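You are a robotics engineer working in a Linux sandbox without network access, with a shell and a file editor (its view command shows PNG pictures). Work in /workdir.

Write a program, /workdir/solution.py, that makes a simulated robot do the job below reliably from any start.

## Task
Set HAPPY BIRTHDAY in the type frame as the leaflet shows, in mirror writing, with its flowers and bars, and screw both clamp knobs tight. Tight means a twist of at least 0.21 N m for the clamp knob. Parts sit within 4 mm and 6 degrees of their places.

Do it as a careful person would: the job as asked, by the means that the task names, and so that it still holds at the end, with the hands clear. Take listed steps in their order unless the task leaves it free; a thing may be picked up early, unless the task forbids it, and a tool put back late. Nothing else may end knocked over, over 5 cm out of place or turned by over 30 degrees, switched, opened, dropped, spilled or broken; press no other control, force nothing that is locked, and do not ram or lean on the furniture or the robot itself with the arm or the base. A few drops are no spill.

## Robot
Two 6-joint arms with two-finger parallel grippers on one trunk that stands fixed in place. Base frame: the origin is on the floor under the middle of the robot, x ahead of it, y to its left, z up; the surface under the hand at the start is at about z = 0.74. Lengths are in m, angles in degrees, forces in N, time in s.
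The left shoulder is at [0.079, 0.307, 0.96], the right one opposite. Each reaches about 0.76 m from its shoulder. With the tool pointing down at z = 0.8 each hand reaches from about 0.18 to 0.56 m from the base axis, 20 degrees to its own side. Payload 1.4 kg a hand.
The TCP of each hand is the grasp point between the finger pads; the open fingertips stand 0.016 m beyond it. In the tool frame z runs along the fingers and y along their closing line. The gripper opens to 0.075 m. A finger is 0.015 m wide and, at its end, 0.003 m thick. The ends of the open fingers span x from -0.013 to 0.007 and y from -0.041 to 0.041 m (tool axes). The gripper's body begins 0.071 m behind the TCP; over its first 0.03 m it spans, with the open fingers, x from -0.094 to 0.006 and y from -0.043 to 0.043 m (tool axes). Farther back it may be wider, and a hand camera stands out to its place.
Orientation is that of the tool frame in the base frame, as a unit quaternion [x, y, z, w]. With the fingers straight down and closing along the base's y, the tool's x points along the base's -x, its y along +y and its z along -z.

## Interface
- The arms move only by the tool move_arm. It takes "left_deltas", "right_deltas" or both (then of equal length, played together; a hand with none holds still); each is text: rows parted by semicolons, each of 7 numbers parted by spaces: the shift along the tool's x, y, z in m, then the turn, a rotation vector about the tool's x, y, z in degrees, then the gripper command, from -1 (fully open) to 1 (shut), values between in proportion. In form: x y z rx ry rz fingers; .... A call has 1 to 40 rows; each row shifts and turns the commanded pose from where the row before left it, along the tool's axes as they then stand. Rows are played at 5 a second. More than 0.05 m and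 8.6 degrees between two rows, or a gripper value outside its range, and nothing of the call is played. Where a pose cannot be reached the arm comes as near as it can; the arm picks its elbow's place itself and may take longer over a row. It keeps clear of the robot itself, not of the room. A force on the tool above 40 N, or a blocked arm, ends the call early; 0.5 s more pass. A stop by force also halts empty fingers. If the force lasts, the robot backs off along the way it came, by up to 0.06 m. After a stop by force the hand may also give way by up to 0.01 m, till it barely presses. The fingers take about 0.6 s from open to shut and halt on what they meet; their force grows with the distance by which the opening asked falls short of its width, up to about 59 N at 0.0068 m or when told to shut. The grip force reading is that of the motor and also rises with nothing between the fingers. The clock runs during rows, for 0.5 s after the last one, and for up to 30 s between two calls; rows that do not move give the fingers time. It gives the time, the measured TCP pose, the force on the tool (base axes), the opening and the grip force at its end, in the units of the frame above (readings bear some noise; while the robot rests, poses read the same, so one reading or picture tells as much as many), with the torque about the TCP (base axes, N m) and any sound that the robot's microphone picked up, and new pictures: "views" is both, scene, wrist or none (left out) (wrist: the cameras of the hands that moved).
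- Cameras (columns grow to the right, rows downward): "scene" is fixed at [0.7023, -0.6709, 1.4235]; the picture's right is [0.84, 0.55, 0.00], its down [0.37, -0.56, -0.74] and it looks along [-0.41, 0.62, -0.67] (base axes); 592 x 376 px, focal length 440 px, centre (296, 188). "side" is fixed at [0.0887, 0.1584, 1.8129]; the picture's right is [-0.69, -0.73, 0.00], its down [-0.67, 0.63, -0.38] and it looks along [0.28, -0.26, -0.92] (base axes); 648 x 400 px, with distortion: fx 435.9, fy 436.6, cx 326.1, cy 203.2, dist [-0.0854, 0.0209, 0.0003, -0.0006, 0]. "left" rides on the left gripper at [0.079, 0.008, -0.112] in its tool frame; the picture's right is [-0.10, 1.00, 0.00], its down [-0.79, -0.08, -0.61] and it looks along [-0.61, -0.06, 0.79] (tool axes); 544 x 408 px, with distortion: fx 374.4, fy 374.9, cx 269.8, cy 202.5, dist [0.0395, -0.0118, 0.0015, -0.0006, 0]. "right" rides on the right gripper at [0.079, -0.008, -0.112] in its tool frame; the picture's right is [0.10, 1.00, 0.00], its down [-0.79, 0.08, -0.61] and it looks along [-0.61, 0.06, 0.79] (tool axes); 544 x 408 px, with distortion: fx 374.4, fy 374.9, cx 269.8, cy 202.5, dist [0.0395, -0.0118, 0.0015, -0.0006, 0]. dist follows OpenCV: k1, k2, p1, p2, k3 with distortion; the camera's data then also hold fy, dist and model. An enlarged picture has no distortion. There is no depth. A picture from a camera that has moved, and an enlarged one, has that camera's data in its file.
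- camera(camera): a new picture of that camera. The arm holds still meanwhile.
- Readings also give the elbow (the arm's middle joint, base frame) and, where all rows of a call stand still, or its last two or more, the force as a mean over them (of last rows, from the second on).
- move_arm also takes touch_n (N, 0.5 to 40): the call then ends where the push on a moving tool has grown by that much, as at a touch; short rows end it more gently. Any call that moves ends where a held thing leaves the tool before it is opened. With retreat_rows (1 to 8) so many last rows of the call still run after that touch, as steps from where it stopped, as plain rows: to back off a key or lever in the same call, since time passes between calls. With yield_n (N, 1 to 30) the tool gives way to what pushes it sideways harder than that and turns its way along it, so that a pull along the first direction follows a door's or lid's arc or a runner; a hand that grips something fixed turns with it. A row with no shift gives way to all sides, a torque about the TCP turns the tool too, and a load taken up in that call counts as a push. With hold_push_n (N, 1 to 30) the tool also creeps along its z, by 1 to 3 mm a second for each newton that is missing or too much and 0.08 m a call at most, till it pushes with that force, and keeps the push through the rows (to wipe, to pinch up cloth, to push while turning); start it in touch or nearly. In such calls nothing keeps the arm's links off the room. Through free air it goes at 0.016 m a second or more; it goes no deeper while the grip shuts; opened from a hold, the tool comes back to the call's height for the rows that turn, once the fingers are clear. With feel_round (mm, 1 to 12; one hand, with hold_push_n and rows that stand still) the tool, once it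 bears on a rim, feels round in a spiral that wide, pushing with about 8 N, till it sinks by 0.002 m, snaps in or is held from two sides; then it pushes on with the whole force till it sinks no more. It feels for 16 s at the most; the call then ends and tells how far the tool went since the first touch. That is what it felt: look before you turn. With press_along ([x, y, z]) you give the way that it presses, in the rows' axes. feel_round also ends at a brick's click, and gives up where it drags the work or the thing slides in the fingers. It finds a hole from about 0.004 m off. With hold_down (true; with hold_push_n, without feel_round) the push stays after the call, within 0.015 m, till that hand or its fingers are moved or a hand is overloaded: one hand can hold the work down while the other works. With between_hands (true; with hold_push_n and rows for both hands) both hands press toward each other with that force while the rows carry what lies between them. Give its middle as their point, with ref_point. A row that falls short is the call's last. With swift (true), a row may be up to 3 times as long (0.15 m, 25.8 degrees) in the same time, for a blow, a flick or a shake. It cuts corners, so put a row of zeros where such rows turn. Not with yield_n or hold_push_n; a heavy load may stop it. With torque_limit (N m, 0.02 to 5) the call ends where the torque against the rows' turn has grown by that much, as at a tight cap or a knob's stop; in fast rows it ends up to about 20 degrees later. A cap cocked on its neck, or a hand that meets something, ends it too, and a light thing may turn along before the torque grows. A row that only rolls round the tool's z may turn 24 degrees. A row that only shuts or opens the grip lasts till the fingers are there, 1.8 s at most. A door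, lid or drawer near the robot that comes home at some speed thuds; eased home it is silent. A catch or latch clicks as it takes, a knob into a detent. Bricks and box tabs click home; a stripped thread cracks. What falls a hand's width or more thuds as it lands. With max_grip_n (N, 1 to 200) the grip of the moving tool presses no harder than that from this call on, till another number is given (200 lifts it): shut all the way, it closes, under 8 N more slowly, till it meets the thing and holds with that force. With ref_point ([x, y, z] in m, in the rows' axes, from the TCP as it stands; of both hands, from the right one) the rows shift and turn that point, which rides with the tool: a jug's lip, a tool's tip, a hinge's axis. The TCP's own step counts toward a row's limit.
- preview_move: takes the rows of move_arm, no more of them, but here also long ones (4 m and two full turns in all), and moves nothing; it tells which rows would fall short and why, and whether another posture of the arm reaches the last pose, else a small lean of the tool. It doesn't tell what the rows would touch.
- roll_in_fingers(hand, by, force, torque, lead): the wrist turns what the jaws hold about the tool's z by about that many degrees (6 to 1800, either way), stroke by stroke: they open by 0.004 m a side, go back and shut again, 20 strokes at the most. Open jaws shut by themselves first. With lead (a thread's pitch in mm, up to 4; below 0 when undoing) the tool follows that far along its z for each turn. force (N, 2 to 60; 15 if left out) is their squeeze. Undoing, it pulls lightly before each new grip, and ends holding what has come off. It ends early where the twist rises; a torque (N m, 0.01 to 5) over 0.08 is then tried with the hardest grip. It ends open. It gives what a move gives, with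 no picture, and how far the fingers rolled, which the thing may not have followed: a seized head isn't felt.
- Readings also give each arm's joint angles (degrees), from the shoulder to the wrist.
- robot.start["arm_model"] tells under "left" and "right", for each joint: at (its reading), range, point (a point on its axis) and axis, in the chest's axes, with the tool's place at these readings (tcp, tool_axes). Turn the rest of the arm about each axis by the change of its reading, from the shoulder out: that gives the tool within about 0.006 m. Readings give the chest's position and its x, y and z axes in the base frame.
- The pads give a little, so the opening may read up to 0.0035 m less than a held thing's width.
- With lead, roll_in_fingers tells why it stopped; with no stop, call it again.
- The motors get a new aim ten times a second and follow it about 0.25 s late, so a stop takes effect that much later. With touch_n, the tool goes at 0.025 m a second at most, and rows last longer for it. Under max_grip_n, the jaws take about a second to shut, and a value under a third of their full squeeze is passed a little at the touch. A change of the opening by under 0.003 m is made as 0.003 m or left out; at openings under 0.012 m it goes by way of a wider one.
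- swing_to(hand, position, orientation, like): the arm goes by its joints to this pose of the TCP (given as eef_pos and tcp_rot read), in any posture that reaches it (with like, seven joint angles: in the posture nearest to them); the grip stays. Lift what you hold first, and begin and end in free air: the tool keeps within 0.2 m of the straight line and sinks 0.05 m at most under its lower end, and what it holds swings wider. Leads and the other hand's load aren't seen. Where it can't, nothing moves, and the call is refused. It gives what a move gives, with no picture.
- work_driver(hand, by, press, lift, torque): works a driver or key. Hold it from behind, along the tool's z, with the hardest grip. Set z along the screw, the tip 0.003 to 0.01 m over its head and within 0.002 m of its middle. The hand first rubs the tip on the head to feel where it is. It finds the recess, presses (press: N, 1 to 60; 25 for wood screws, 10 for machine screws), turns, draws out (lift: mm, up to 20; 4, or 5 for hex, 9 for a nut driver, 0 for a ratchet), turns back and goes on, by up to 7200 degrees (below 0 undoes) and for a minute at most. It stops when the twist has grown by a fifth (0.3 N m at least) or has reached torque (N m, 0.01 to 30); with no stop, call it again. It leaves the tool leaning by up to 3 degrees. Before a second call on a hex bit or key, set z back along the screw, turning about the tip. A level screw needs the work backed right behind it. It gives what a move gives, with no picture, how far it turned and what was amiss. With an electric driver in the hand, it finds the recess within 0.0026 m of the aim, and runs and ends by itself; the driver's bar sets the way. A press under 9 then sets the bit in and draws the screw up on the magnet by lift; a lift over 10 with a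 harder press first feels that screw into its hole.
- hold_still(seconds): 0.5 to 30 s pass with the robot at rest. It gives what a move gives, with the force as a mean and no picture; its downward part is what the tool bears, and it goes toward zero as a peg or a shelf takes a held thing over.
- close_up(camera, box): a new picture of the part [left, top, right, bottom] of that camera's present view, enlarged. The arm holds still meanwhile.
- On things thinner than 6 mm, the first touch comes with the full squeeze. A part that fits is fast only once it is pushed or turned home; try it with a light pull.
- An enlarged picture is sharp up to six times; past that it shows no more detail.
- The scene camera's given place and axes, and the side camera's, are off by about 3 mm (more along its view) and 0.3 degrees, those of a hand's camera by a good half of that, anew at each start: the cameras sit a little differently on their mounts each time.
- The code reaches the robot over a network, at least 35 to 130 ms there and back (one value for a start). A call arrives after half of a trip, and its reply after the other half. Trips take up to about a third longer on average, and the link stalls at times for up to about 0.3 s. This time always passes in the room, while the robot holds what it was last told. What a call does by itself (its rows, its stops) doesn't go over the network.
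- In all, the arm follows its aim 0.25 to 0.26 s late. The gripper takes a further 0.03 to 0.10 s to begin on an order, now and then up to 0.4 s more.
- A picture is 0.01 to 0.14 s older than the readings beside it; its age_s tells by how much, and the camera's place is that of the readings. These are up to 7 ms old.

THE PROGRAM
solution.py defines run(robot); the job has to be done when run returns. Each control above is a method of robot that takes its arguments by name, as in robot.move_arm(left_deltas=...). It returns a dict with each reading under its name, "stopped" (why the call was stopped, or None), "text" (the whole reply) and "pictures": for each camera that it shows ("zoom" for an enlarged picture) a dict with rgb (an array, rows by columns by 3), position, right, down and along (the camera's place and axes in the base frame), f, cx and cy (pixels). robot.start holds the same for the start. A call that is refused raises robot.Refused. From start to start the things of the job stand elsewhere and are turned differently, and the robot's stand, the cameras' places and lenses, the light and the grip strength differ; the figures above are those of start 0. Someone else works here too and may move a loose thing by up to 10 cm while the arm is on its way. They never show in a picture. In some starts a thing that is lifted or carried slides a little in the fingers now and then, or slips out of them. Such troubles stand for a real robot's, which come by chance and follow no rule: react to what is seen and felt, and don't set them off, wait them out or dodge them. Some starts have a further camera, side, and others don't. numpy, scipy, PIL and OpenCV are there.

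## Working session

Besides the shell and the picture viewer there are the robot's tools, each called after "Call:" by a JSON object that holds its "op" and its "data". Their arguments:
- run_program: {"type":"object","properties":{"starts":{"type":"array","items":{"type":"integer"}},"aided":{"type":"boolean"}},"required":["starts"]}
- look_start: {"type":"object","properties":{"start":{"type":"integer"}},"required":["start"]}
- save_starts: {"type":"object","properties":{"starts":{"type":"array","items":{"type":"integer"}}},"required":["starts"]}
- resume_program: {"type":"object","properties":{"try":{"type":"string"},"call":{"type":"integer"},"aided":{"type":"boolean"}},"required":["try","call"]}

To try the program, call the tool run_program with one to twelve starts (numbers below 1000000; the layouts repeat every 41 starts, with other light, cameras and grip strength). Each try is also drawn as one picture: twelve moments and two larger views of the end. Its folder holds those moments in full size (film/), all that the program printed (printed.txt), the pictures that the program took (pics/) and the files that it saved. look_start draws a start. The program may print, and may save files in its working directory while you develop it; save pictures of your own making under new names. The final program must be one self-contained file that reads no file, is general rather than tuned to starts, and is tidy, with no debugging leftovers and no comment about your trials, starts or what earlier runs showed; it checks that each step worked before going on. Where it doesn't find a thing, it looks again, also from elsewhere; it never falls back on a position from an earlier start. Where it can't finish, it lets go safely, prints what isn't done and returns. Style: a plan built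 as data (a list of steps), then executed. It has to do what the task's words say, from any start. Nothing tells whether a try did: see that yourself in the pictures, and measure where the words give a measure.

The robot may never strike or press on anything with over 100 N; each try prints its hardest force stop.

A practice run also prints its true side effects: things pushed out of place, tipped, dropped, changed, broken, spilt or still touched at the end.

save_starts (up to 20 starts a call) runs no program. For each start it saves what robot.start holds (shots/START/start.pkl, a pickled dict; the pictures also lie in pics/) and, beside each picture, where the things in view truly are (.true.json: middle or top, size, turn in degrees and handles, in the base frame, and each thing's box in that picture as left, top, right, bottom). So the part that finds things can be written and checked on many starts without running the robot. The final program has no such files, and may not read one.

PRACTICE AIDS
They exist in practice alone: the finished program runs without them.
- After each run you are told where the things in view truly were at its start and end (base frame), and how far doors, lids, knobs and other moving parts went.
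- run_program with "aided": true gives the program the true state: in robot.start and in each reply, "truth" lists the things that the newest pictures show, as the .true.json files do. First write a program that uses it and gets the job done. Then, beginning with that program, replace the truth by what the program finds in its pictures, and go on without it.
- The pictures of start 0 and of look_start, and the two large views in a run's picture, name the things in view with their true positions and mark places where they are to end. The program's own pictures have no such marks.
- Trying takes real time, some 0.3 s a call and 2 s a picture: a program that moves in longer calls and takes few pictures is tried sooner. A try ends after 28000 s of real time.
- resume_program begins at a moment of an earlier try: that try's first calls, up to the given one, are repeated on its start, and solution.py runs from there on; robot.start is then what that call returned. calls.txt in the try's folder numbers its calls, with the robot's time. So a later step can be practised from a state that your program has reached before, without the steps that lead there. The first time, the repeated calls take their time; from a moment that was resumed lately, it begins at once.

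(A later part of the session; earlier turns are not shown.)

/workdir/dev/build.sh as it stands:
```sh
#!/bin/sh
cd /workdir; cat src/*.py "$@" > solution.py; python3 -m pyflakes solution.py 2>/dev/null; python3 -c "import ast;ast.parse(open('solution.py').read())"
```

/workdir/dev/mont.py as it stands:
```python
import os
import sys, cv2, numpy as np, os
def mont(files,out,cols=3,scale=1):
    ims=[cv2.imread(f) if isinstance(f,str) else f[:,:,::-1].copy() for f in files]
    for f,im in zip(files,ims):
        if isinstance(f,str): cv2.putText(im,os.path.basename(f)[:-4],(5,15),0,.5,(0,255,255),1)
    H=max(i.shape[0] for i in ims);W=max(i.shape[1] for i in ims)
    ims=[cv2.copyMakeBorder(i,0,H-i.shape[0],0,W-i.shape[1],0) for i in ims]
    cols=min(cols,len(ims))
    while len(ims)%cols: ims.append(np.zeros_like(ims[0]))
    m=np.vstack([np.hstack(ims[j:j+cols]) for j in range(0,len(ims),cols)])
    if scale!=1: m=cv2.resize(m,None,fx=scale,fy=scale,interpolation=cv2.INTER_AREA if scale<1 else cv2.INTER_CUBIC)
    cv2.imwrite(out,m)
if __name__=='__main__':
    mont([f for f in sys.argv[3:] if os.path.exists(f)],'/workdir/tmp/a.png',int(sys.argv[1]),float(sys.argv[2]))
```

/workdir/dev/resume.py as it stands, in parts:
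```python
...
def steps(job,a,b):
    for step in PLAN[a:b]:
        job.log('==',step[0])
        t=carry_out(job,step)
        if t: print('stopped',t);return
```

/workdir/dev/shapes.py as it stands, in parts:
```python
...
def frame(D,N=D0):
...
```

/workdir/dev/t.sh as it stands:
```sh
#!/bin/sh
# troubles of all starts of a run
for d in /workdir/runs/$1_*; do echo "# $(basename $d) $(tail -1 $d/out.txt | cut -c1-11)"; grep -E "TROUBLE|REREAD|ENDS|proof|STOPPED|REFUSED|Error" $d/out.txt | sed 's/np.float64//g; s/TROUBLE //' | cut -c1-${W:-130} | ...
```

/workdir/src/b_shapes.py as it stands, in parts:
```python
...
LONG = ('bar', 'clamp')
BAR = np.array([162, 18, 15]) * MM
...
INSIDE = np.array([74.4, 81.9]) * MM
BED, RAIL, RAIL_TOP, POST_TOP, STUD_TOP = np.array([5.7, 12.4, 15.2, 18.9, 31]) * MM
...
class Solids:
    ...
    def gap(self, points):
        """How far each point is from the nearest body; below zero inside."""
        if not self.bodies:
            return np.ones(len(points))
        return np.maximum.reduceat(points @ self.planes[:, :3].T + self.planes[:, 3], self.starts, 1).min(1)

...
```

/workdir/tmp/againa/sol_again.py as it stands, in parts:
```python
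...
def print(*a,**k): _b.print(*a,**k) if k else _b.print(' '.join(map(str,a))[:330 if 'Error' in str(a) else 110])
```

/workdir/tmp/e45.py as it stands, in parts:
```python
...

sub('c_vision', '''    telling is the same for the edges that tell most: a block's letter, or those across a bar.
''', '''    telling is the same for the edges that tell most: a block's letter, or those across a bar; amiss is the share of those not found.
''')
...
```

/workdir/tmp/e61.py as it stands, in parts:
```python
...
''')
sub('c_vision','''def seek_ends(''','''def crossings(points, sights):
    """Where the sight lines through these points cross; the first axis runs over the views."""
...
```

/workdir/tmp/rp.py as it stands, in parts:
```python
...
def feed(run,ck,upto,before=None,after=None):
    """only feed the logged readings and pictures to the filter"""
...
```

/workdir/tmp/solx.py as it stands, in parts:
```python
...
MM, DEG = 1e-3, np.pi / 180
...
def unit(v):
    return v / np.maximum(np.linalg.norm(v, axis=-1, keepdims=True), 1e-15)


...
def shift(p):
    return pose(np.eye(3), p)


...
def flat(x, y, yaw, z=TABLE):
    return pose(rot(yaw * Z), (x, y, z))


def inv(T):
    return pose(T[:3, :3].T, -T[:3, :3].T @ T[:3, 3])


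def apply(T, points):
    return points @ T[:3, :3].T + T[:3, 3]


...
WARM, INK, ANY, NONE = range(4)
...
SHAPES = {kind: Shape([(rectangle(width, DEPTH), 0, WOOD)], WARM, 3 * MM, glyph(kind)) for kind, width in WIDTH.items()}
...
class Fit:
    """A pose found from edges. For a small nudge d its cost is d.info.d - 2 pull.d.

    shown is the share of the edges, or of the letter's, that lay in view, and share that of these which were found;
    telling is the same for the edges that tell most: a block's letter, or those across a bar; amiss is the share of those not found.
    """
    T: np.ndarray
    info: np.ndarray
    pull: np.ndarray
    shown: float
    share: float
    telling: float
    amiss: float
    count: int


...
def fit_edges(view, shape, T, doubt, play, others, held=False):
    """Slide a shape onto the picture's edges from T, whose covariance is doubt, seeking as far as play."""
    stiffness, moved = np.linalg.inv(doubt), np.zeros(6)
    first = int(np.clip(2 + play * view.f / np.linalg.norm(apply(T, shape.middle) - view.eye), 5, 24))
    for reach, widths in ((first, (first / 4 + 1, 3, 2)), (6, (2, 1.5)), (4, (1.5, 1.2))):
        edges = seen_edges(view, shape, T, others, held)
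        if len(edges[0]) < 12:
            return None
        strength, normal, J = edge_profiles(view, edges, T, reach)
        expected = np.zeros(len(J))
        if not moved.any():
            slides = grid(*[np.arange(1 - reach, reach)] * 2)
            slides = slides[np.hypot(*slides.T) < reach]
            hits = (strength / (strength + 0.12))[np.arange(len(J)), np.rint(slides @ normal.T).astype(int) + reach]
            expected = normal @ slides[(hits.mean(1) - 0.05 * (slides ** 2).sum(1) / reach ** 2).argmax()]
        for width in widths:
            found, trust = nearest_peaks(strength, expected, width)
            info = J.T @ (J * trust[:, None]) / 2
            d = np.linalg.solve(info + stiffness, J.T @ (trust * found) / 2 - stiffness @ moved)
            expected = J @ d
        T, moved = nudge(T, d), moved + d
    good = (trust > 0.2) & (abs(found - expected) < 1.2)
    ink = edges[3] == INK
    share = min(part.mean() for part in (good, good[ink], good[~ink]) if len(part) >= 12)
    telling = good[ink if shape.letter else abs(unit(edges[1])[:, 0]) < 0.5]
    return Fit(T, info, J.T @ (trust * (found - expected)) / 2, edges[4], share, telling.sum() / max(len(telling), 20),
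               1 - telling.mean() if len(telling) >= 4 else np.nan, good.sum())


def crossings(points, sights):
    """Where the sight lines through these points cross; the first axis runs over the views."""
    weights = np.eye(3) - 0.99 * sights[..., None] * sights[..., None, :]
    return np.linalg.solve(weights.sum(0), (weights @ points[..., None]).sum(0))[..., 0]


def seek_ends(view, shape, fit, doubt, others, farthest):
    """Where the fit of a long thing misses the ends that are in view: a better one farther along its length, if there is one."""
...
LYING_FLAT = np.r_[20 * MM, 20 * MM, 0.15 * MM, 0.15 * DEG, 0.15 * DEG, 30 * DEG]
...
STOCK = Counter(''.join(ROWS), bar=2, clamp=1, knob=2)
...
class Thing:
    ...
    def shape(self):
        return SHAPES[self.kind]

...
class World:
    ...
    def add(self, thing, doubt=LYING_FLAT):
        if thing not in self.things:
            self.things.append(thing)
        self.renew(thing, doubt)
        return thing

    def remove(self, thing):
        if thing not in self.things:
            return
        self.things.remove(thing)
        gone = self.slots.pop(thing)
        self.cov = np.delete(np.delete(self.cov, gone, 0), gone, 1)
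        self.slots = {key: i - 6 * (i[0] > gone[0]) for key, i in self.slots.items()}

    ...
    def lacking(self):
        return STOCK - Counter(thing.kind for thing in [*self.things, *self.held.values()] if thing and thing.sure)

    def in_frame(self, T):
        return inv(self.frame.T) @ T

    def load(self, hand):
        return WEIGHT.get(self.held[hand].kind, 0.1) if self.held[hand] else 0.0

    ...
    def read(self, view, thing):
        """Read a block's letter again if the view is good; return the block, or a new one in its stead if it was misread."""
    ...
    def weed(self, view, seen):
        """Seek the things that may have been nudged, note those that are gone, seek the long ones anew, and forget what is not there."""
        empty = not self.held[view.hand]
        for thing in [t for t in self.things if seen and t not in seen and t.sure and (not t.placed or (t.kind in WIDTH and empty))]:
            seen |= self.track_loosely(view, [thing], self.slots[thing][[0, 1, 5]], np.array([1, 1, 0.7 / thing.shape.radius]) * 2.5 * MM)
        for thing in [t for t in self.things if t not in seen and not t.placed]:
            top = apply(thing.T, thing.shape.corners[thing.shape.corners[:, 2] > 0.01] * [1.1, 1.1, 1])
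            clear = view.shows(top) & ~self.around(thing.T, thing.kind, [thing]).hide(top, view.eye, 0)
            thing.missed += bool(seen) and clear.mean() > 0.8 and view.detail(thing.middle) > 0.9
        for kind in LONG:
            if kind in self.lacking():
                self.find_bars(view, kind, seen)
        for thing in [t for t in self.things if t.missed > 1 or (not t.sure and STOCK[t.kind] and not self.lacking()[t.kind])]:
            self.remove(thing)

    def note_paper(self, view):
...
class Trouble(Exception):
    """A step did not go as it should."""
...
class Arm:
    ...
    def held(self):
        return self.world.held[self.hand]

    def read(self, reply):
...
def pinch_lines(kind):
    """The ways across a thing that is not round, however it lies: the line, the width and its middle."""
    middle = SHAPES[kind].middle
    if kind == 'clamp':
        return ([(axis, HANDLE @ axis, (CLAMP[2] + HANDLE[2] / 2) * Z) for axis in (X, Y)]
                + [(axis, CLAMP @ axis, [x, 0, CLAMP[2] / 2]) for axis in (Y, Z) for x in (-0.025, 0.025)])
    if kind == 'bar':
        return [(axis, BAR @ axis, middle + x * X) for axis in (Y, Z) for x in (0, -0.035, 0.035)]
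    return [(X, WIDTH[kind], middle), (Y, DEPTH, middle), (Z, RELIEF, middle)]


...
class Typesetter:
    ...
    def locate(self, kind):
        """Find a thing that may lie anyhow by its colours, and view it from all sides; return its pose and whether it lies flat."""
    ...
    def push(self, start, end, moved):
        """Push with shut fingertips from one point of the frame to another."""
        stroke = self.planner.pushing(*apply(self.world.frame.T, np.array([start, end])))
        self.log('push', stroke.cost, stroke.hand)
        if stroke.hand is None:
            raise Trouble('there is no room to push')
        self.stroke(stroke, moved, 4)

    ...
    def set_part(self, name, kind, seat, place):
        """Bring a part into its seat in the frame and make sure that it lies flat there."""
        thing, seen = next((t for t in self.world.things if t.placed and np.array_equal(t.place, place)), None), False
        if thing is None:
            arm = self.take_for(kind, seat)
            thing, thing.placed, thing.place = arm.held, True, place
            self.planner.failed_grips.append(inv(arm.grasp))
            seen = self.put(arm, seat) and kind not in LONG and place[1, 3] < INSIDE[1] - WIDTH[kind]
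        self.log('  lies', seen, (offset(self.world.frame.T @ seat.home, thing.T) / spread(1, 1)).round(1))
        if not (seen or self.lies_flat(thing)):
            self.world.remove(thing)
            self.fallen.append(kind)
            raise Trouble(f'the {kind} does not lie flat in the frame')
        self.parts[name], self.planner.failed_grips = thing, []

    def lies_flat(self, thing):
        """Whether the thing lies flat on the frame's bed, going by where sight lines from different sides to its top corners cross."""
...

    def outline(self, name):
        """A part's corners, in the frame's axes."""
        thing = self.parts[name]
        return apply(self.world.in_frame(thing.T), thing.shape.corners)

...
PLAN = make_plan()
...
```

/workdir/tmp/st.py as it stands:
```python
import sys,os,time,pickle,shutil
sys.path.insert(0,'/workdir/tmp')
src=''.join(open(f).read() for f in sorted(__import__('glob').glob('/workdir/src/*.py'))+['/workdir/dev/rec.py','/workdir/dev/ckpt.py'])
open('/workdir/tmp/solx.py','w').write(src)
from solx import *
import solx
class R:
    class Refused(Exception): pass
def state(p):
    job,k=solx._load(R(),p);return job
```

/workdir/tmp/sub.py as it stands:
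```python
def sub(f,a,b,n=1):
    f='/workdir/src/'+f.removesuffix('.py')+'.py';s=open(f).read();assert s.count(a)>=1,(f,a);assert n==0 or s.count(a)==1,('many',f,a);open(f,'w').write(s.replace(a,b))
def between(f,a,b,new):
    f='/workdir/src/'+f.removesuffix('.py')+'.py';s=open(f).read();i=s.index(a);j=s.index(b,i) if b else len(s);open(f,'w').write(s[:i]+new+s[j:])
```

```bash
cd /workdir; rm -rf tmp/src_047; cp -r src tmp/src_047; cat > tmp/e63.py <<'E'
from sub import *
sub('c_vision','''    telling = good[ink if shape.letter else abs(unit(edges[1])[:, 0]) < 0.5]
''','''    bold = good & (trust > 0.7 * np.percentile(trust, 70))
    telling = good[ink] if shape.letter else bold[abs(unit(edges[1])[:, 0]) < 0.5]
''')
sub('c_vision','''telling is the same for the edges that tell most: a block's letter, or those across a bar; amiss is the share of those not found.''',
'''telling is the same for the edges that tell most: a block's letter, or those across a bar, which must be about as bold as its
    others; amiss is the share of those not found.''')
sub('d_world','''        for thing in [t for t in self.things if t.missed > 1 or (not t.sure and STOCK[t.kind] and not self.lacking()[t.kind])]:
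            self.remove(thing)
''','''        for thing in list(self.things):
            spare = not thing.sure and STOCK[thing.kind] and not self.lacking()[thing.kind]
            if spare or thing.missed > 1 or self.easel.gap(thing.middle[None])[0] < -3 * MM:
                self.remove(thing)
''')
sub('f_plan','for axis in (Y, Z) for x in (0, -0.035, 0.035)]','for axis in (Y, Z) for x in (0, -0.035, 0.035, -0.073, 0.073)]')
sub('g_job','''            self.fallen.append(kind)
            raise Trouble(f'the {kind} does not lie flat in the frame')
''','''            self.fallen.append(kind)
            if kind not in LONG or not self.ease_in(thing):
                raise Trouble(f'the {kind} does not lie flat in the frame')
            self.fallen.pop()
''')
sub('g_job','''    def outline(self, name):''','''    def ease_in(self, thing):
        """If a long part rests with one end on a side rail, push it along till it drops in; return whether it lies flat then."""
        world = self.world
        T = world.in_frame(self.locate(thing.kind)[0])
        middle = apply(T, BAR[2] / 2 * Z)
        side, level = np.sign(middle[1]), abs(T[2, 2]) if thing.kind == 'bar' else T[2, 2]
        x, y, _ = middle + T[:3, 0] * np.sign(T[1, 0]) * side * BAR[0] / 2
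        self.log('ease in', middle / MM, x / MM, y / MM, level, T[1, 0])
        if level < 0.95 or abs(T[1, 0]) < 0.99 or not -0.035 < middle[0] - thing.place[0, 3] < 0.005 or middle[2] > RAIL_TOP + BAR[2] / 2:
            return False
        self.push([x, y + 12 * MM * side, RAIL_TOP + 6 * MM], [x, (INSIDE[1] - MM) * side, RAIL_TOP + 6 * MM], {})
        thing.T = world.frame.T @ flat(middle[0], 0, np.pi / 2, BED)
        world.add(thing, np.r_[3 * MM, 1.5 * MM, LYING_FLAT[2:5], 2 * DEG])
        if not self.lies_flat(thing):
            world.remove(thing)
        return thing in world.things

    def outline(self, name):''')
E
cd tmp; python3 e63.py; sed -n 75,113p ../src/b_shapes.py; cat ../dev/resume.py; cat hook.py; cat ../dev/drop.py | head -40
```

```text
    """Convex bodies, each as the planes of its faces."""

    def __init__(self, bodies):
        self.bodies = list(bodies)
        self.planes = np.vstack(self.bodies + [np.zeros((0, 4))])
        self.starts = np.cumsum([0] + [len(b) for b in self.bodies])[:-1]

    @staticmethod
    def around(*corner_sets):
        return Solids(np.unique(ConvexHull(c).equations.round(7), axis=0) for c in corner_sets)

    @staticmethod
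    def join(many):
        return Solids(b for solids in many for b in solids.bodies)

    def at(self, T):
        M = inv(T)
        return Solids(b @ M for b in self.bodies)

    def gap(self, points):
        """How far each point is from the nearest body; below zero inside."""
        if not self.bodies:
            return np.ones(len(points))
        return np.maximum.reduceat(points @ self.planes[:, :3].T + self.planes[:, 3], self.starts, 1).min(1)

    def hide(self, points, eye, grow):
        """Which points are hidden from the eye."""
        if not self.bodies:
            return np.zeros(len(points), bool)
        out = points @ self.planes[:, :3].T + self.planes[:, 3] - grow
        rate = (eye - points) @ self.planes[:, :3].T + 1e-12
        enter = np.maximum.reduceat(np.where(rate < 0, -out / rate, 0), self.starts, 1)
        leave = np.minimum.reduceat(np.where(rate > 0, -out / rate, 1), self.starts, 1)
        return (leave > np.maximum(enter, 0)).any(1)


INK_PIXEL = 0.15 * MM



def run(robot):
    t0=_time.time();rec=_Rec(robot)
    try:
        job,k=_load(rec,open('/workdir/tmp/resume.txt').read().split()[0])
        for a in job.arms.values(): a.__dict__.setdefault('dropped',None)
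        exec(open('/workdir/tmp/hook.py').read(),globals(),{'job':job,'k':k})
    except Exception: _log(rec,_tb.format_exc());print(_tb.format_exc()[-300:])
    print('%.0f s'%(_time.time()-t0))
def steps(job,a,b):
    for step in PLAN[a:b]:
        job.log('==',step[0])
        t=carry_out(job,step)
        if t: print('stopped',t);return
def go(job,k):
    for a in job.arms.values(): a.read(job.robot.hold_still(seconds=0.5))
    k=[s[0] for s in PLAN].index('close up the second row')-1
    del job.parts[1,7]
    steps(job,k,k+3)
go(job,k)

def _truth(job,kind,p):
    r=job.robot.camera(camera='scene')
    key={'*':'flower','bar':'spacing','knob':'knob','clamp':'lock'}.get(kind,'letter '+kind.lower())
    c=[t for t in r.get('truth',{}).get('things',[]) if key in t['name']] if isinstance(r.get('truth'),dict) else [t for t in r.get('truth',[]) if key in t['name']]
    job.log('   TRUTH',[(t['centre'],t['yaw'],t['tilt']) for t in c])
def drop(job,kind,where,tilt):
    """dev only: take a thing, carry it and open the fingers in the air"""
    w=job.world
    seat={'bar':bar_seat(0,0,0),'knob':knob_seat(STUDS[0]),'clamp':clamp_seat(-.0334)}.get(kind) or block_seat(0,0,0.004,0.006,0)
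    arm=job.take_for(kind,seat)
    for _ in range(200):
        R=rot(job.dice.uniform(-1,1)*Z)@rot(tilt*DEG*unit(job.dice.normal(size=3)*[1,1,0]))@arm.tool[:3,:3]
        T=pose(R,[*where,.75]);T=arm.above(T)
        if w.strain(arm.hand,T)<3: break
    else: T=arm.tool
    arm.travel(T);arm.fingers(.07);arm.dropped=kind;job.log('DROPPED',kind,T[:3,3])
    for _ in range(4):
        try: job.recover();break
        except Trouble as e: job.log('TROUBLE',e)
    job.log('FOUND' if job.search(lambda:not w.lacking()[kind],job.lost_at[kind],4) else 'LOST')
```

```bash
cd /workdir; nproc; sed -i "s#glob('/workdir/src/\*.py')#glob(os.environ.get('SRC','/workdir/src')+'/*.py')#" tmp/st.py; cat > tmp/en4.py <<'E'
from rp import *
import io,contextlib
out={}
for d in sorted(glob.glob('/workdir/runs/04[047]_start*')):
    run=d.split('/')[-1];cks=sorted(int(f[-8:-4]) for f in glob.glob(d+'/s*.pkl'))
    hist=[]
    def after(job,n,arm,seen): hist.append((n,sorted((t.kind,round(t.merit,2),t.sure,tuple((t.T[:2,3]*1000).round())) for t in job.world.things if t.kind in LONG)))
    try:
        with contextlib.redirect_stdout(io.StringIO()): feed(run,cks[1],cks[2],after=after)
    except Exception as e: print(run,'ERR',e);continue
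    out[run]=hist
pickle.dump(out,open(sys.argv[1],'wb'))
E
cd tmp; (SRC=/workdir/tmp/src_047 python3 en4.py /workdir/tmp/o_old.pkl; python3 en4.py /workdir/tmp/o_new.pkl) 2>&1 | tail; cat > en5.py <<'E'
import pickle,numpy as np
a,b=[pickle.load(open(f'/workdir/tmp/o_{n}.pkl','rb')) for n in ('old','new')]
same=0
for r in a:
    if r not in b or not a[r]: continue
    fa=[sum(t[2] for t in h[1]) for h in a[r]];fb=[sum(t[2] for t in h[1]) for h in b[r]]
    if fa!=fb or len(a[r][-1][1])!=len(b[r][-1][1]): print(r,fa,fb,'\n  ',a[r][-1][1],'\n  ',b[r][-1][1])
    else: same+=1
print(same,'same')
E
python3 en5.py | sed 's/np.float64//g; s/np.True_/T/g; s/np.False_/F/g'
```

```text
2
040_start42 [np.int64(0), np.int64(0), np.int64(0), np.int64(0), np.int64(1), 2, 2, np.int64(2), np.int64(2), np.int64(2), np.int64(2), 3, 3, 3, 3] [0, 0, 0, 0, 1, np.int64(1), np.int64(1), np.int64(1), np.int64(1), np.int64(1), np.int64(1), np.int64(2), np.int64(2), np.int64(2), 3] 
   [('bar', (0.82), True, ((555.0), (261.0))), ('bar', (0.83), True, ((490.0), (505.0))), ('clamp', (0.74), True, ((416.0), (-194.0)))] 
   [('bar', (0.82), True, ((555.0), (261.0))), ('bar', (0.83), True, ((490.0), (505.0))), ('clamp', (0.66), True, ((416.0), (-194.0)))]
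040_start44 [np.int64(0), 1, 2, 3, 3, 3, 3] [0, 1, np.int64(1), np.int64(2), np.int64(2), np.int64(2), np.int64(2)] 
   [('bar', (0.78), True, ((684.0), (251.0))), ('bar', (0.99), True, ((561.0), (217.0))), ('clamp', (0.96), True, ((388.0), (-262.0)))] 
   [('bar', (0.7), F, ((684.0), (251.0))), ('bar', (0.85), True, ((560.0), (217.0))), ('clamp', (0.84), True, ((388.0), (-262.0)))]
040_start48 [0, np.int64(0), np.int64(1), 2, 2, 2, 2, 2, 2, 3] [0, np.int64(0), np.int64(1), 2, 2, 2, 2, 2, 2, 2] 
   [('bar', (0.98), True, ((634.0), (402.0))), ('bar', (1.0), True, ((609.0), (149.0))), ('clamp', (0.8), True, ((427.0), (-347.0)))] 
   [('bar', (0.98), True, ((634.0), (402.0))), ('bar', (1.0), True, ((609.0), (149.0)))]
040_start49 [np.int64(1), np.int64(1), np.int64(1), np.int64(2), np.int64(2), 3, 3, 3] [1, 1, 1, 2, 2, np.int64(2), np.int64(2), np.int64(2)] 
   [('bar', (0.81), True, ((569.0), (410.0))), ('bar', (0.9), True, ((476.0), (343.0))), ('clamp', (0.84), True, ((262.0), (58.0)))] 
   [('bar', (0.81), True, ((569.0), (410.0))), ('bar', (0.9), True, ((476.0), (343.0))), ('clamp', (0.55), F, ((262.0), (58.0)))]
040_start53 [1, 1, 1, 1, 1, 1, 1, 2, 2, 2, 3] [1, 1, 1, 1, 1, 1, 1, 2, 2, 2, 2] 
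   [('bar', (0.89), True, ((579.0), (208.0))), ('bar', (0.9), True, ((267.0), (169.0))), ('clamp', (0.75), True, ((429.0), (-275.0)))] 
   [('bar', (0.89), True, ((579.0), (208.0))), ('bar', (0.9), True, ((267.0), (169.0)))]
040_start58 [np.int64(0), np.int64(0), np.int64(1), np.int64(1), np.int64(1), np.int64(1), np.int64(1), np.int64(2), np.int64(2)] [0, 0, np.int64(0), np.int64(0), np.int64(0), np.int64(0), np.int64(0), np.int64(1), np.int64(1)] 
   [('bar', (0.78), True, ((589.0), (433.0))), ('bar', (0.9), True, ((468.0), (464.0))), ('clamp', (0.25), F, ((713.0), (113.0))), ('clamp', (0.42), F, ((715.0), (81.0))), ('clamp', (0.55), F, ((562.0), (-180.0)))] 
   [('bar', (0.65), F, ((590.0), (433.0))), ('bar', (0.9), True, ((469.0), (464.0))), ('clamp', (0.54), F, ((561.0), (-180.0)))]
044_start22 [np.int64(0), np.int64(0), np.int64(1), np.int64(1), np.int64(1), np.int64(2), np.int64(2), 3, 3, 3, 3, 3] [np.int64(0), np.int64(0), np.int64(0), np.int64(0), np.int64(0), np.int64(1), np.int64(1), np.int64(2), np.int64(2), np.int64(2), np.int64(2), np.int64(2)] 
   [('bar', (0.89), True, ((730.0), (63.0))), ('bar', (0.9), True, ((490.0), (435.0))), ('clamp', (0.67), True, ((715.0), (-234.0)))] 
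   [('bar', (0.89), True, ((730.0), (63.0))), ('bar', (0.9), True, ((490.0), (435.0))), ('clamp', (0.5), F, ((715.0), (-234.0)))]
044_start23 [1, 1, 1, 1, 1, 1, 1, 1, np.int64(1), np.int64(1), 2, 2, 2, 2, 2, 3] [1, 1, 1, 1, 1, 1, 1, 1, 1, 1, np.int64(1), np.int64(1), np.int64(1), np.int64(1), 2, 2] 
   [('bar', (0.87), True, ((629.0), (71.0))), ('bar', (1.0), True, ((452.0), (178.0))), ('clamp', (0.78), True, ((617.0), (-355.0)))] 
   [('bar', (0.83), True, ((629.0), (71.0))), ('bar', (1.0), True, ((452.0), (178.0)))]
044_start29 [0, np.int64(0), np.int64(0), np.int64(1), np.int64(1), np.int64(2), 3, 3, 3, 3, 3, 3] [0, np.int64(0), np.int64(0), np.int64(1), np.int64(1), np.int64(2), np.int64(2), np.int64(2), np.int64(2), np.int64(2), np.int64(2), np.int64(2)] 
   [('bar', (0.8), True, ((633.0), (78.0))), ('bar', (0.81), True, ((588.0), (445.0))), ('clamp', (0.83), True, ((574.0), (-84.0)))] 
   [('bar', (0.7), F, ((633.0), (78.0))), ('bar', (0.81), True, ((588.0), (445.0))), ('clamp', (0.83), True, ((570.0), (-83.0)))]
047_start59 [np.int64(0), np.int64(0), np.int64(0), np.int64(0), np.int64(0), np.int64(0), np.int64(1), np.int64(1), np.int64(1), np.int64(2), np.int64(2), np.int64(2), np.int64(2), 3] [0, 0, 0, 0, np.int64(0), np.int64(0), np.int64(1), np.int64(1), np.int64(1), 2, 2, 2, 2, 2] 
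   [('bar', (0.78), True, ((591.0), (403.0))), ('bar', (0.9), True, ((381.0), (451.0))), ('clamp', (0.85), True, ((590.0), (-163.0)))] 
   [('bar', (0.78), True, ((591.0), (403.0))), ('bar', (0.88), True, ((381.0), (451.0)))]
047_start71 [np.int64(0), np.int64(0), np.int64(0), np.int64(0), np.int64(0), np.int64(0), np.int64(0), np.int64(1), np.int64(1), np.int64(1), np.int64(1), np.int64(1), np.int64(2), np.int64(2), 3] [0, 0, 0, np.int64(0), np.int64(0), 1, 1, 2, np.int64(2), np.int64(2), np.int64(2), np.int64(2), 3, 3, 3] 
   [('bar', (0.88), True, ((615.0), (340.0))), ('bar', (0.97), True, ((564.0), (316.0))), ('clamp', (0.95), True, ((733.0), (-156.0)))] 
   [('bar', (0.88), True, ((616.0), (340.0))), ('bar', (0.97), True, ((565.0), (316.0))), ('clamp', (0.92), True, ((732.0), (-156.0)))]
16 same
```

```bash
cd /workdir; cat > tmp/e64.py <<'E'
from sub import *
between('c_vision','    bold = good & (trust','def crossings','''    across = abs(unit(edges[1])[:, 0]) < 0.5
    telling, ends = good[ink if shape.letter else across], (good & (trust > 0.7 * np.median(trust)))[across]
    return Fit(T, info, J.T @ (trust * (found - expected)) / 2, edges[4], share, telling.sum() / max(len(telling), 20),
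               1 - ends.mean() if len(ends) >= 4 else np.nan, good.sum())


''')
sub('c_vision','''telling is the same for the edges that tell most: a block's letter, or those across a bar, which must be about as bold as its
    others; amiss is the share of those not found.''','''telling is the same for the edges that tell most: a block's letter, or those across a bar.
    amiss is the share of those across a bar that were not found about as bold as its other edges.''')
E
cd tmp; python3 e64.py; cat > en6.py <<'E'
from st import *
ev=pickle.load(open('/workdir/tmp/ends.pkl','rb'))
for i in [1,17,18,19,21,22,23,24,25,28,32]:
    e=ev[i];sh=SHAPES[e['kind']]
    r=seek_ends(e['view'],sh,e['fit'],e['doubt'],e['others'],e['far'])
    print(i,r and ((inv(e['fit'].T)@r.T)[:3,3].round(3),round(r.share,2),round(r.amiss,2)))
E
python3 en6.py;  python3 en4.py /workdir/tmp/o_new.pkl; python3 en5.py | sed 's/np.float64//g; s/np.True_/T/g; s/np.False_/F/g; s/np.int64//g'
```

```text
1 (array([-0.017, -0.002,  0.002]), np.float64(0.71), np.float64(0.33))
17 None
18 (array([-0.037, -0.   , -0.   ]), np.float64(0.58), np.float64(0.25))
19 (array([ 0.009, -0.   , -0.003]), np.float64(0.98), np.float64(0.0))
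21 (array([-0.011, -0.   , -0.   ]), np.float64(0.89), np.float64(0.06))
22 None
23 (array([-0.017, -0.   ,  0.   ]), np.float64(0.81), np.float64(0.25))
24 (array([ 0.022, -0.   , -0.   ]), np.float64(0.97), np.float64(0.0))
25 (array([ 0.029, -0.   ,  0.   ]), np.float64(0.49), np.float64(0.33))
28 (array([ 0.04,  0.  , -0.  ]), np.float64(0.49), np.float64(0.17))
32 (array([-0.008,  0.001,  0.002]), np.float64(0.71), np.float64(0.23))
040_start58 [(0), (0), (1), (1), (1), (1), (1), (2), (2)] [0, 0, 1, 1, 1, 1, 1, 2, (2)] 
   [('bar', (0.78), True, ((589.0), (433.0))), ('bar', (0.9), True, ((468.0), (464.0))), ('clamp', (0.25), F, ((713.0), (113.0))), ('clamp', (0.42), F, ((715.0), (81.0))), ('clamp', (0.55), F, ((562.0), (-180.0)))] 
   [('bar', (0.78), True, ((590.0), (433.0))), ('bar', (0.9), True, ((469.0), (464.0))), ('clamp', (0.54), F, ((561.0), (-180.0)))]
047_start71 [(0), (0), (0), (0), (0), (0), (0), (1), (1), (1), (1), (1), (2), (2), 3] [0, 0, 0, (0), (0), 1, 1, 2, (2), (2), (2), (2), 3, 3, 3] 
   [('bar', (0.88), True, ((615.0), (340.0))), ('bar', (0.97), True, ((564.0), (316.0))), ('clamp', (0.95), True, ((733.0), (-156.0)))] 
   [('bar', (0.88), True, ((616.0), (340.0))), ('bar', (0.97), True, ((565.0), (316.0))), ('clamp', (0.92), True, ((732.0), (-156.0)))]
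25 same
```

```bash
cd /workdir; cat > tmp/e65.py <<'E'
from sub import *
sub('c_vision','''    telling, ends = good[ink if shape.letter else across], (good & (trust > 0.7 * np.median(trust)))[across]
''','''    bold = trust > np.maximum(0.7 * np.median(trust), 0.58 * (edges[3] == WARM))
    telling, ends = good[ink if shape.letter else across], (good & bold)[across]
''')
E
cd tmp; python3 e65.py; python3 en6.py | cut -c1-50; cd ..; echo /workdir/runs/047_start57/s0280.pkl > tmp/resume.txt; cat > tmp/hook.py <<'E'
def go(job,k):
    for a in job.arms.values(): a.read(job.robot.hold_still(seconds=0.5))
    lower=Typesetter.lower;todo={'bar':-14*MM,'clamp':16*MM}
    def lower2(self,arm,seat,*a):
        if arm.held.placed and arm.held.kind in todo:
            d=shift(todo.pop(arm.held.kind)*Y)
            seat.clear,seat.touch=[d@T for T in seat.clear],[d@T for T in seat.touch]
            seat.hang=1
        return lower(self,arm,seat,*a)
    Typesetter.lower=lower2
    steps(job,k,len(PLAN))
go(job,k)
E
sh dev/build.sh dev/rec.py dev/ckpt.py dev/drop.py dev/resume.py
```

```text
1 None
17 None
18 None
19 (array([ 0.009, -0.   , -0.003]), np.float64(0.
21 (array([-0.011, -0.   , -0.   ]), np.float64(0.
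22 None
23 (array([-0.017, -0.   ,  0.   ]), np.float64(0.
24 (array([ 0.022, -0.   , -0.   ]), np.float64(0.
25 None
28 None
32 (array([-0.008,  0.001,  0.002]), np.float64(0.
```

Call:
{"op": "resume_program", "data": {"try": "047_start57", "call": 280}}

```text
start 57: the program ran to its end; ended at 3015 s after 1216 calls; force stops 0; side effects: lp knob1 is still touched; picture: runs/048_start57/film.png
truly, at the start (base frame, m): flower type block middle [0.417, -0.278, 0.752], turned -39.0 degrees; letter h type block middle [0.394, -0.17, 0.752], turned -17.0 degrees; letter a type block middle [0.277, 0.112, 0.752], turned 92.0 degrees; letter p type block middle [0.282, -0.098, 0.752], turned 150.0 degrees; letter p type block middle [0.344, -0.152, 0.752], turned 3.0 degrees; letter y type block middle [0.342, 0.391, 0.752], turned 157.0 degrees; flower type block middle [0.315, 0.262, 0.752], turned 125.0 degrees; letter b type block middle [0.404, 0.488, 0.752], turned 22.0 degrees; letter i type block middle [0.61, 0.111, 0.752], turned -180.0 degrees; letter r type block middle [0.326, 0.472, 0.752], turned -105.0 degrees; letter t type block middle [0.324, -0.233, 0.752], turned 149.0 degrees; letter h type block middle [0.577, 0.282, 0.752], turned 160.0 degrees; letter d type block middle [0.59, -0.167, 0.752], turned 76.0 degrees; letter a type block middle [0.343, 0.19, 0.752], turned 143.0 degrees; letter y type block middle [0.612, -0.089, 0.752], turned 84.0 degrees; spacing bar middle [0.365, 0.336, 0.747], turned 180.0 degrees
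truly, at the end (base frame, m): flower type block middle [0.508, 0.167, 0.758], turned 90.0 degrees; letter h type block middle [0.46, 0.101, 0.758], turned 90.0 degrees; letter a type block middle [0.508, 0.08, 0.758], turned -90.0 degrees; letter p type block middle [0.508, 0.12, 0.758], turned -90.0 degrees; letter p type block middle [0.508, 0.101, 0.758], turned -90.0 degrees; letter y type block middle [0.508, 0.141, 0.758], turned -90.0 degrees; flower type block middle [0.508, 0.032, 0.758], turned 90.0 degrees; letter b type block middle [0.46, 0.028, 0.758], turned -90.0 degrees; letter i type block middle [0.46, 0.044, 0.758], turned 90.0 degrees; letter r type block middle [0.46, 0.061, 0.758], turned -90.0 degrees; letter t type block middle [0.46, 0.081, 0.758], turned -90.0 degrees; letter h type block middle [0.508, 0.057, 0.758], turned 90.0 degrees; letter d type block middle [0.46, 0.122, 0.758], turned -90.0 degrees; letter a type block middle [0.459, 0.145, 0.758], turned -90.0 degrees; letter y type block middle [0.459, 0.169, 0.758], turned -90.0 degrees; spacing bar middle [0.484, 0.1, 0.753], turned 90.0 degrees
stopped the knob does not catch on its stud
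2459 s
```

```bash
cd /workdir; N=40 W=160 sh dev/t.sh 048; grep -n -E "ease in|inspected|push|stroke" runs/048_start57/out.txt | head -30 | cut -c1-170| sed 's/np.float64//g'; L=$(grep -n "== lay the clamp" runs/048_start57/out.txt | cut -d: -f1); sed -n "$L,+75p" runs/048_start57/out.txt | grep -v grasp | cut -c1-190 | sed 's/np.float64//g'
```

```text
# 048_start57 1496  3015 
 356   650 lay spacing bar 2 the bar does not lie flat in the frame 
   0     0 ENDS clamp [-0.    -0.002  0.   ] 0.9101123595505618 0.9772727272727273 0.65 0.30000000000000004 81 86
 898  1704 start knob 2 on its stud the knob does not catch on its stud 
 999  1923 start knob 2 on its stud the knob does not catch on its stud 
1095  2137 start knob 2 on its stud the knob does not catch on its stud 
1191  2350 start knob 2 on its stud the knob does not catch on its stud 
1286  2564 start knob 2 on its stud the knob does not catch on its stud 
1387  2784 start knob 2 on its stud the knob does not catch on its stud 
1496  3015 start knob 2 on its stud the knob does not catch on its stud 
22: 319   548   inspected 1.9 0.0 [-2.8 -6.9 -1.1]
23: 321   551   inspected 4.7 0.66 [-2.8 -6.9 -1.1]
24: 323   558   inspected 8.1 0.94 [-2.8 -6.9 -1.1]
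25: 325   561   inspected 6.9 0.93 [-2.4 -6.6 -0.8]
31: 338   597 ease in [ 14.349 -20.612  18.429] 12.305852522360624 -101.41324083551203 0.9960299350213041 -0.9975470601015206
32: 338   597 push 0.23189603055095437 right
33: 343   617   stroke from [-0.3  0.5 -0.6 -0.1 -0.4  0.1]
34: 344   620   stroked [ 1.4 -2.3  0.1 -0.1 -0.3  0. ]
35: 349   630   inspected 1.2 0.0 [-5.4 -0.3 -3.7]
36: 352   641   inspected 9.4 1.03 [-5.4 -0.3 -3.7]
37: 354   644   inspected 9.4 0.83 [-5.4 -0.3 -3.7]
38: 356   650   inspected 8.3 0.95 [-5.3 -0.2 -3.7]
77: 419   795   inspected -0.2 0.0 [-4.7 -0.6  1.7]
78: 422   807   inspected -0.6 0.5 [-4.7 -0.4  1.7]
81: 422   807 push 0.04557670227360855 left
82: 427   816   stroke from [-0.7  0.2 -0.6  0.1 -0.   0.3]
83: 428   818   stroked [-5.   0.4 -1.   0.2  1.   0.1]
236: 660  1190   inspected 2.4 0.0 [-0.2  0.7 -0.6]
237: 662  1195   inspected 0.9 0.8 [-0.2  0.6 -0.6]
255: 686  1236   inspected 3.9 0.0 [-3.1  0.7  1. ]
256: 694  1264   inspected 2.4 0.23 [-3.2  0.7  1. ]
257: 696  1267   inspected -0.5 0.56 [-3.4 -0.3  1. ]
287: 740  1354 stroke False 26.3 [160. -64.] [0.03, 0.07, 0.07] 0.0248
289: 749  1376 stroke False 25.7 [160. -64.] [0.06, 0.07, 0.04] 0.0248
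292: 759  1398 stroke False 25.1 [160. -64.] [0.07, 0.05, 0.04] 0.0248
294: 767  1419 stroke False 24.5 [160. -64.] [0.05, 0.1, 0.05] 0.0248
297: 776  1440 stroke False 23.9 [160. -64.] [0.03, 0.08, 0.06] 0.0248
299: 785  1463 stroke False 23.3 [160. -64.] [0.07, 0.09, 0.03] 0.0244
302: 794  1482 stroke False 22.9 [160.     10.667] [0.04, 0.28] 0.0244
305: 808  1503 stroke True 22.4 [160. 128.] [0.3, 0.34, 0.42, 0.36, 0.25, 0.31, 0.45, 0.51] 0.0244
 662  1195 == lay the clamp bar
 662  1195 move clamp right cost 2.5 direct [ 0.519 -0.126] [ 0.     9.519 32.699] [-0.    -0.643 -0.766] 0.0417
 669  1209   pick miss True [ 0.2  0.9  0.2 -0.1  0.1  0.2]
 669  1209   pick set  [ 0.2  0.9  0.2 -0.1  0.1  0.2]
 670  1210   width 0.0233 0.0237 52.1
 676  1218   put miss [ 1.3 -1.3  0.3 -0.3 -0.2 -0.2]
 676  1218   put set  [ 1.3 -1.3  0.3 -0.3 -0.2 -0.2]
 678  1220   put miss [ 1.6 -0.5  1.2 -0.2 -0.3 -0.3]
 680  1223   put set  [ 0.3 -1.1 -1.  -0.5 -0.6 -0.4]
 681  1227   put down [-1.9  7.2  9.4  1.6  0.   0.2]
 684  1230   lies False [-0.  0.  0. -0. -0. -0.]
 686  1236   inspected 3.9 0.0 [-3.1  0.7  1. ]
 694  1264   inspected 2.4 0.23 [-3.2  0.7  1. ]
 696  1267   inspected -0.5 0.56 [-3.4 -0.3  1. ]
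 696  1267 == start knob 1 on its stud
 696  1267 move knob right cost 9.0 direct [ 0.642 -0.179] [-9.519  0.    26.899] [ 0.643  0.    -0.766] 0.043
 702  1277   pick miss True [-0.5 -1.  -0.7 -0.1  0.2 -0.3]
 702  1277   pick set  [-0.5 -1.  -0.7 -0.1  0.2 -0.3]
 703  1278   width 0.0248 0.025 52.5
 709  1288   put miss [ 0.7  0.  -1.7 -0.  -0.  -0. ]
 709  1288   put set  [ 0.7  0.  -1.7 -0.  -0.  -0. ]
 711  1290   put miss [ 1.5  0.8  0.2  0.1 -0.2  0. ]
 712  1291   put set  [-0.1 -0.3  0.2 -0.   0.1  0.2]
 713  1293   put down [-1.4  0.1  6.4  0.2  0.4 -0. ]
 713  1293 knob pressed [136. -44.] [-56.637 -49.941  29.43 ]
 715  1302 knob pulled [-43.971 -40.949  23.909] [0.497 0.294 6.34 ] [1.1, 1.6, -1.9]
 720  1313   put miss [ 0.  -0.  -0.8  0.  -0.   0.1]
 720  1313   put set  [ 0.  -0.  -0.8  0.  -0.   0.1]
 722  1314   put miss [-3.4 -2.3 -3.4 -0.3  0.5  0. ]
 724  1317   put set  [ 0.2  0.4 -1.   0.6 -0.7  0.5]
 725  1319   put down [ 3.2  2.7  6.4  0.7 -0.8 -0.1]
 725  1319 knob pressed [136. -44.] [-52.05  -47.331  29.437]
 727  1328 knob pulled [-54.918 -51.616  24.849] [-0.405  0.271  0.799] [0.9, 1.5, -5.2]
 729  1330 == screw knob 1 tight
 736  1343   knob seen True [-55.1 -50.   26.3]
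 737  1344   knob grip 0.0248
 740  1354 stroke False 26.3 [160. -64.] [0.03, 0.07, 0.07] 0.0248
 746  1366   knob grip 0.0248
 749  1376 stroke False 25.7 [160. -64.] [0.06, 0.07, 0.04] 0.0248
 752  1384   knob seen True [-55.1 -50.   25.1]
 756  1389   knob grip 0.0248
 759  1398 stroke False 25.1 [160. -64.] [0.07, 0.05, 0.04] 0.0248
 764  1410   knob grip 0.0248
 767  1419 stroke False 24.5 [160. -64.] [0.05, 0.1, 0.05] 0.0248
 770  1428   knob seen True [-55.1 -50.   23.9]
 773  1431   knob grip 0.0248
 776  1440 stroke False 23.9 [160. -64.] [0.03, 0.08, 0.06] 0.0248
 782  1453   knob grip 0.0244
 785  1463 stroke False 23.3 [160. -64.] [0.07, 0.09, 0.03] 0.0244
 788  1472   knob seen True [-55.1 -50.1  22.9]
 792  1476   knob grip 0.0244
 794  1482 stroke False 22.9 [160.     10.667] [0.04, 0.28] 0.0244
 797  1489   knob seen True [-55.  -50.1  22.4]
 800  1492   knob grip 0.0248
 808  1503 stroke True 22.4 [160. 128.] [0.3, 0.34, 0.42, 0.36, 0.25, 0.31, 0.45, 0.51] 0.0244
 810  1505 == start knob 2 on its stud
 810  1505 move knob left cost 11.1 direct [ 0.602 -0.026] [-8.243  4.759 26.899] [ 0.557 -0.321 -0.766] 0.043
 817  1522   pick miss True [ 0.3  1.3 -0.9  0.1  0.3 -0.1]
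 817  1522   pick set  [ 0.3  1.3 -0.9  0.1  0.3 -0.1]
 818  1523   width 0.0244 0.025 51.8
 824  1533   put miss [ 0.7 -0.4 -1.  -0.4  0.1  0.1]
 824  1533   put set  [ 0.7 -0.4 -1.  -0.4  0.1  0.1]
```

View /workdir/runs/048_start57/film.png

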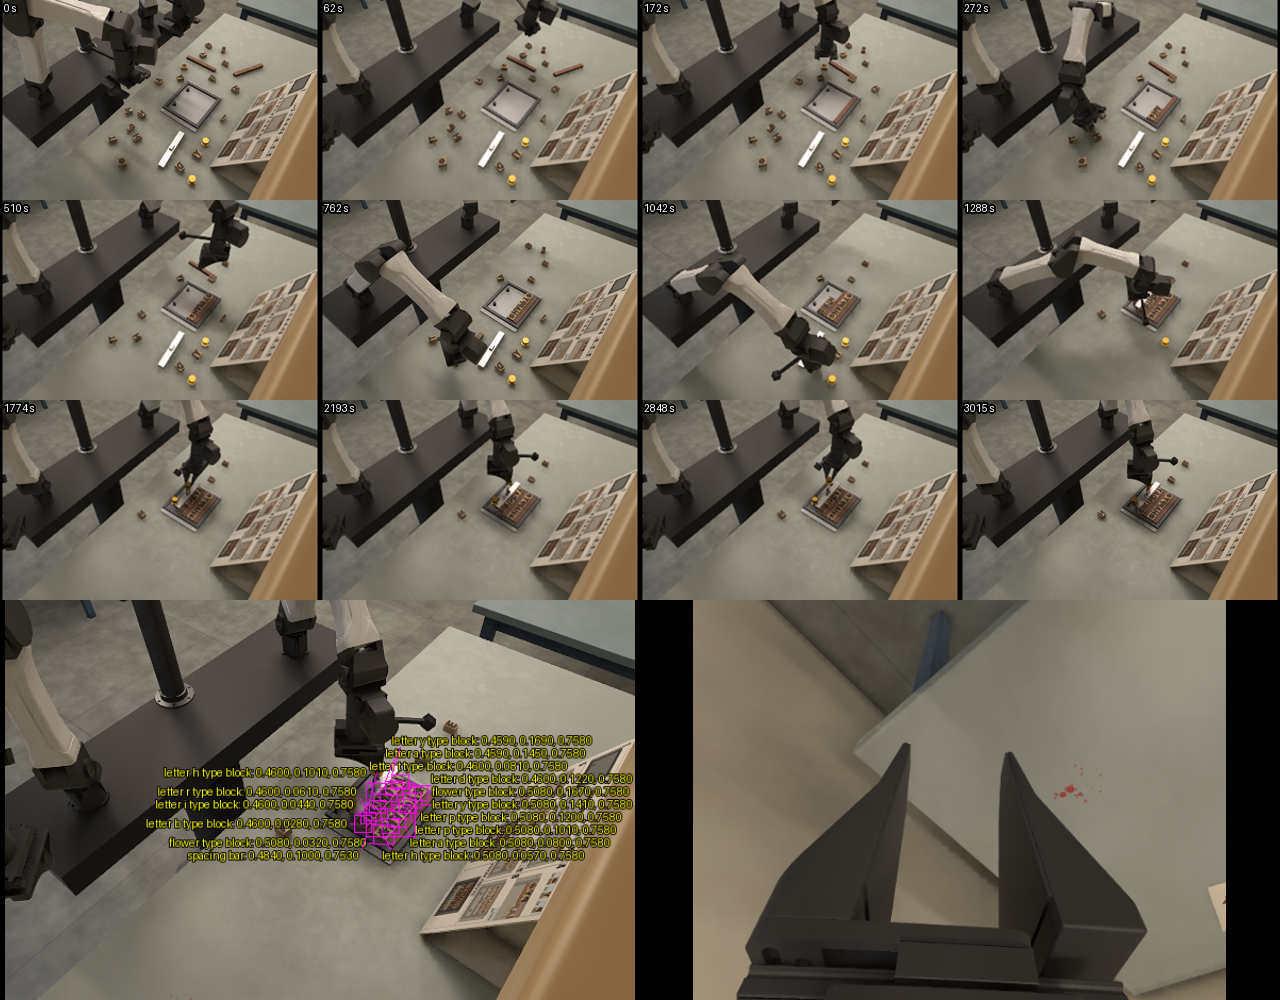

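```bash
cd /workdir; R=runs/048_start57; ls $R | grep -E "^o0(3[3-6]|6[89]|7[0-3]|8[12])" | tr '\n' ' '; python3 dev/mont.py 3 0.6 $R/o0342.jpg $R/o0347.jpg $R/o0349.jpg $R/o0354.jpg $R/o0684.jpg $R/o0686.jpg $R/o0694.jpg $R/o0696.jpg $R/o0824.jpg; sed -n 39,76p $R/out.txt | grep -E "righting|located|lay down|move|TROUBLE" | cut -c1-150 | sed 's/np.float64//g'
```

```text
o0330.jpg o0333.jpg o0336.jpg o0338.jpg o0341.jpg o0347.jpg o0349.jpg o0352.jpg o0354.jpg o0356.jpg o0360.jpg o0362.jpg o0365.jpg o0368.jpg o0684.jpg o0686.jpg o0689.jpg o0691.jpg o0694.jpg o0696.jpg o0700.jpg o0702.jpg o0705.jpg o0707.jpg o0709.jpg o0711.jpg o0718.jpg o0720.jpg o0722.jpg o0734.jpg o0736.jpg o0815.jpg o0817.jpg o0820.jpg o0822.jpg o0824.jpg o0826.jpg  356   650 TROUBLE lay spacing bar 2 the bar does not lie flat in the frame 
 368   683 located bar False [0.474 0.1   0.758] [-0.06  0.   -1.  ] -89 ([((1.28), False, [0.1, 0.0, 1.0]), ((1.28), False, [0.1,
 368   683 righting ((14.2), 'right', 1.3599999999999999, array([ 0.02,  0.5 , -0.87]), array([ 0., -0., -1.]), array([ 0., -0., -1.]))
 379   724 lay down bar 0.8 [ 0.45  -0.175] [ 0. -0. -1.] [ 0. -0. -1.]
 396   753 located bar True [ 0.45  -0.178  0.747] [0. 0. 1.] -90 ([((1.3), True, [-0.0, -0.0, 1.0]), ((1.3), True, [0.0, 0.0, 1.0
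 399   765 move bar right cost 3.8 direct [ 0.45  -0.177] [-7.134  0.    21.356] [ 0.5    0.    -0.866] 0.036000000000000004
```

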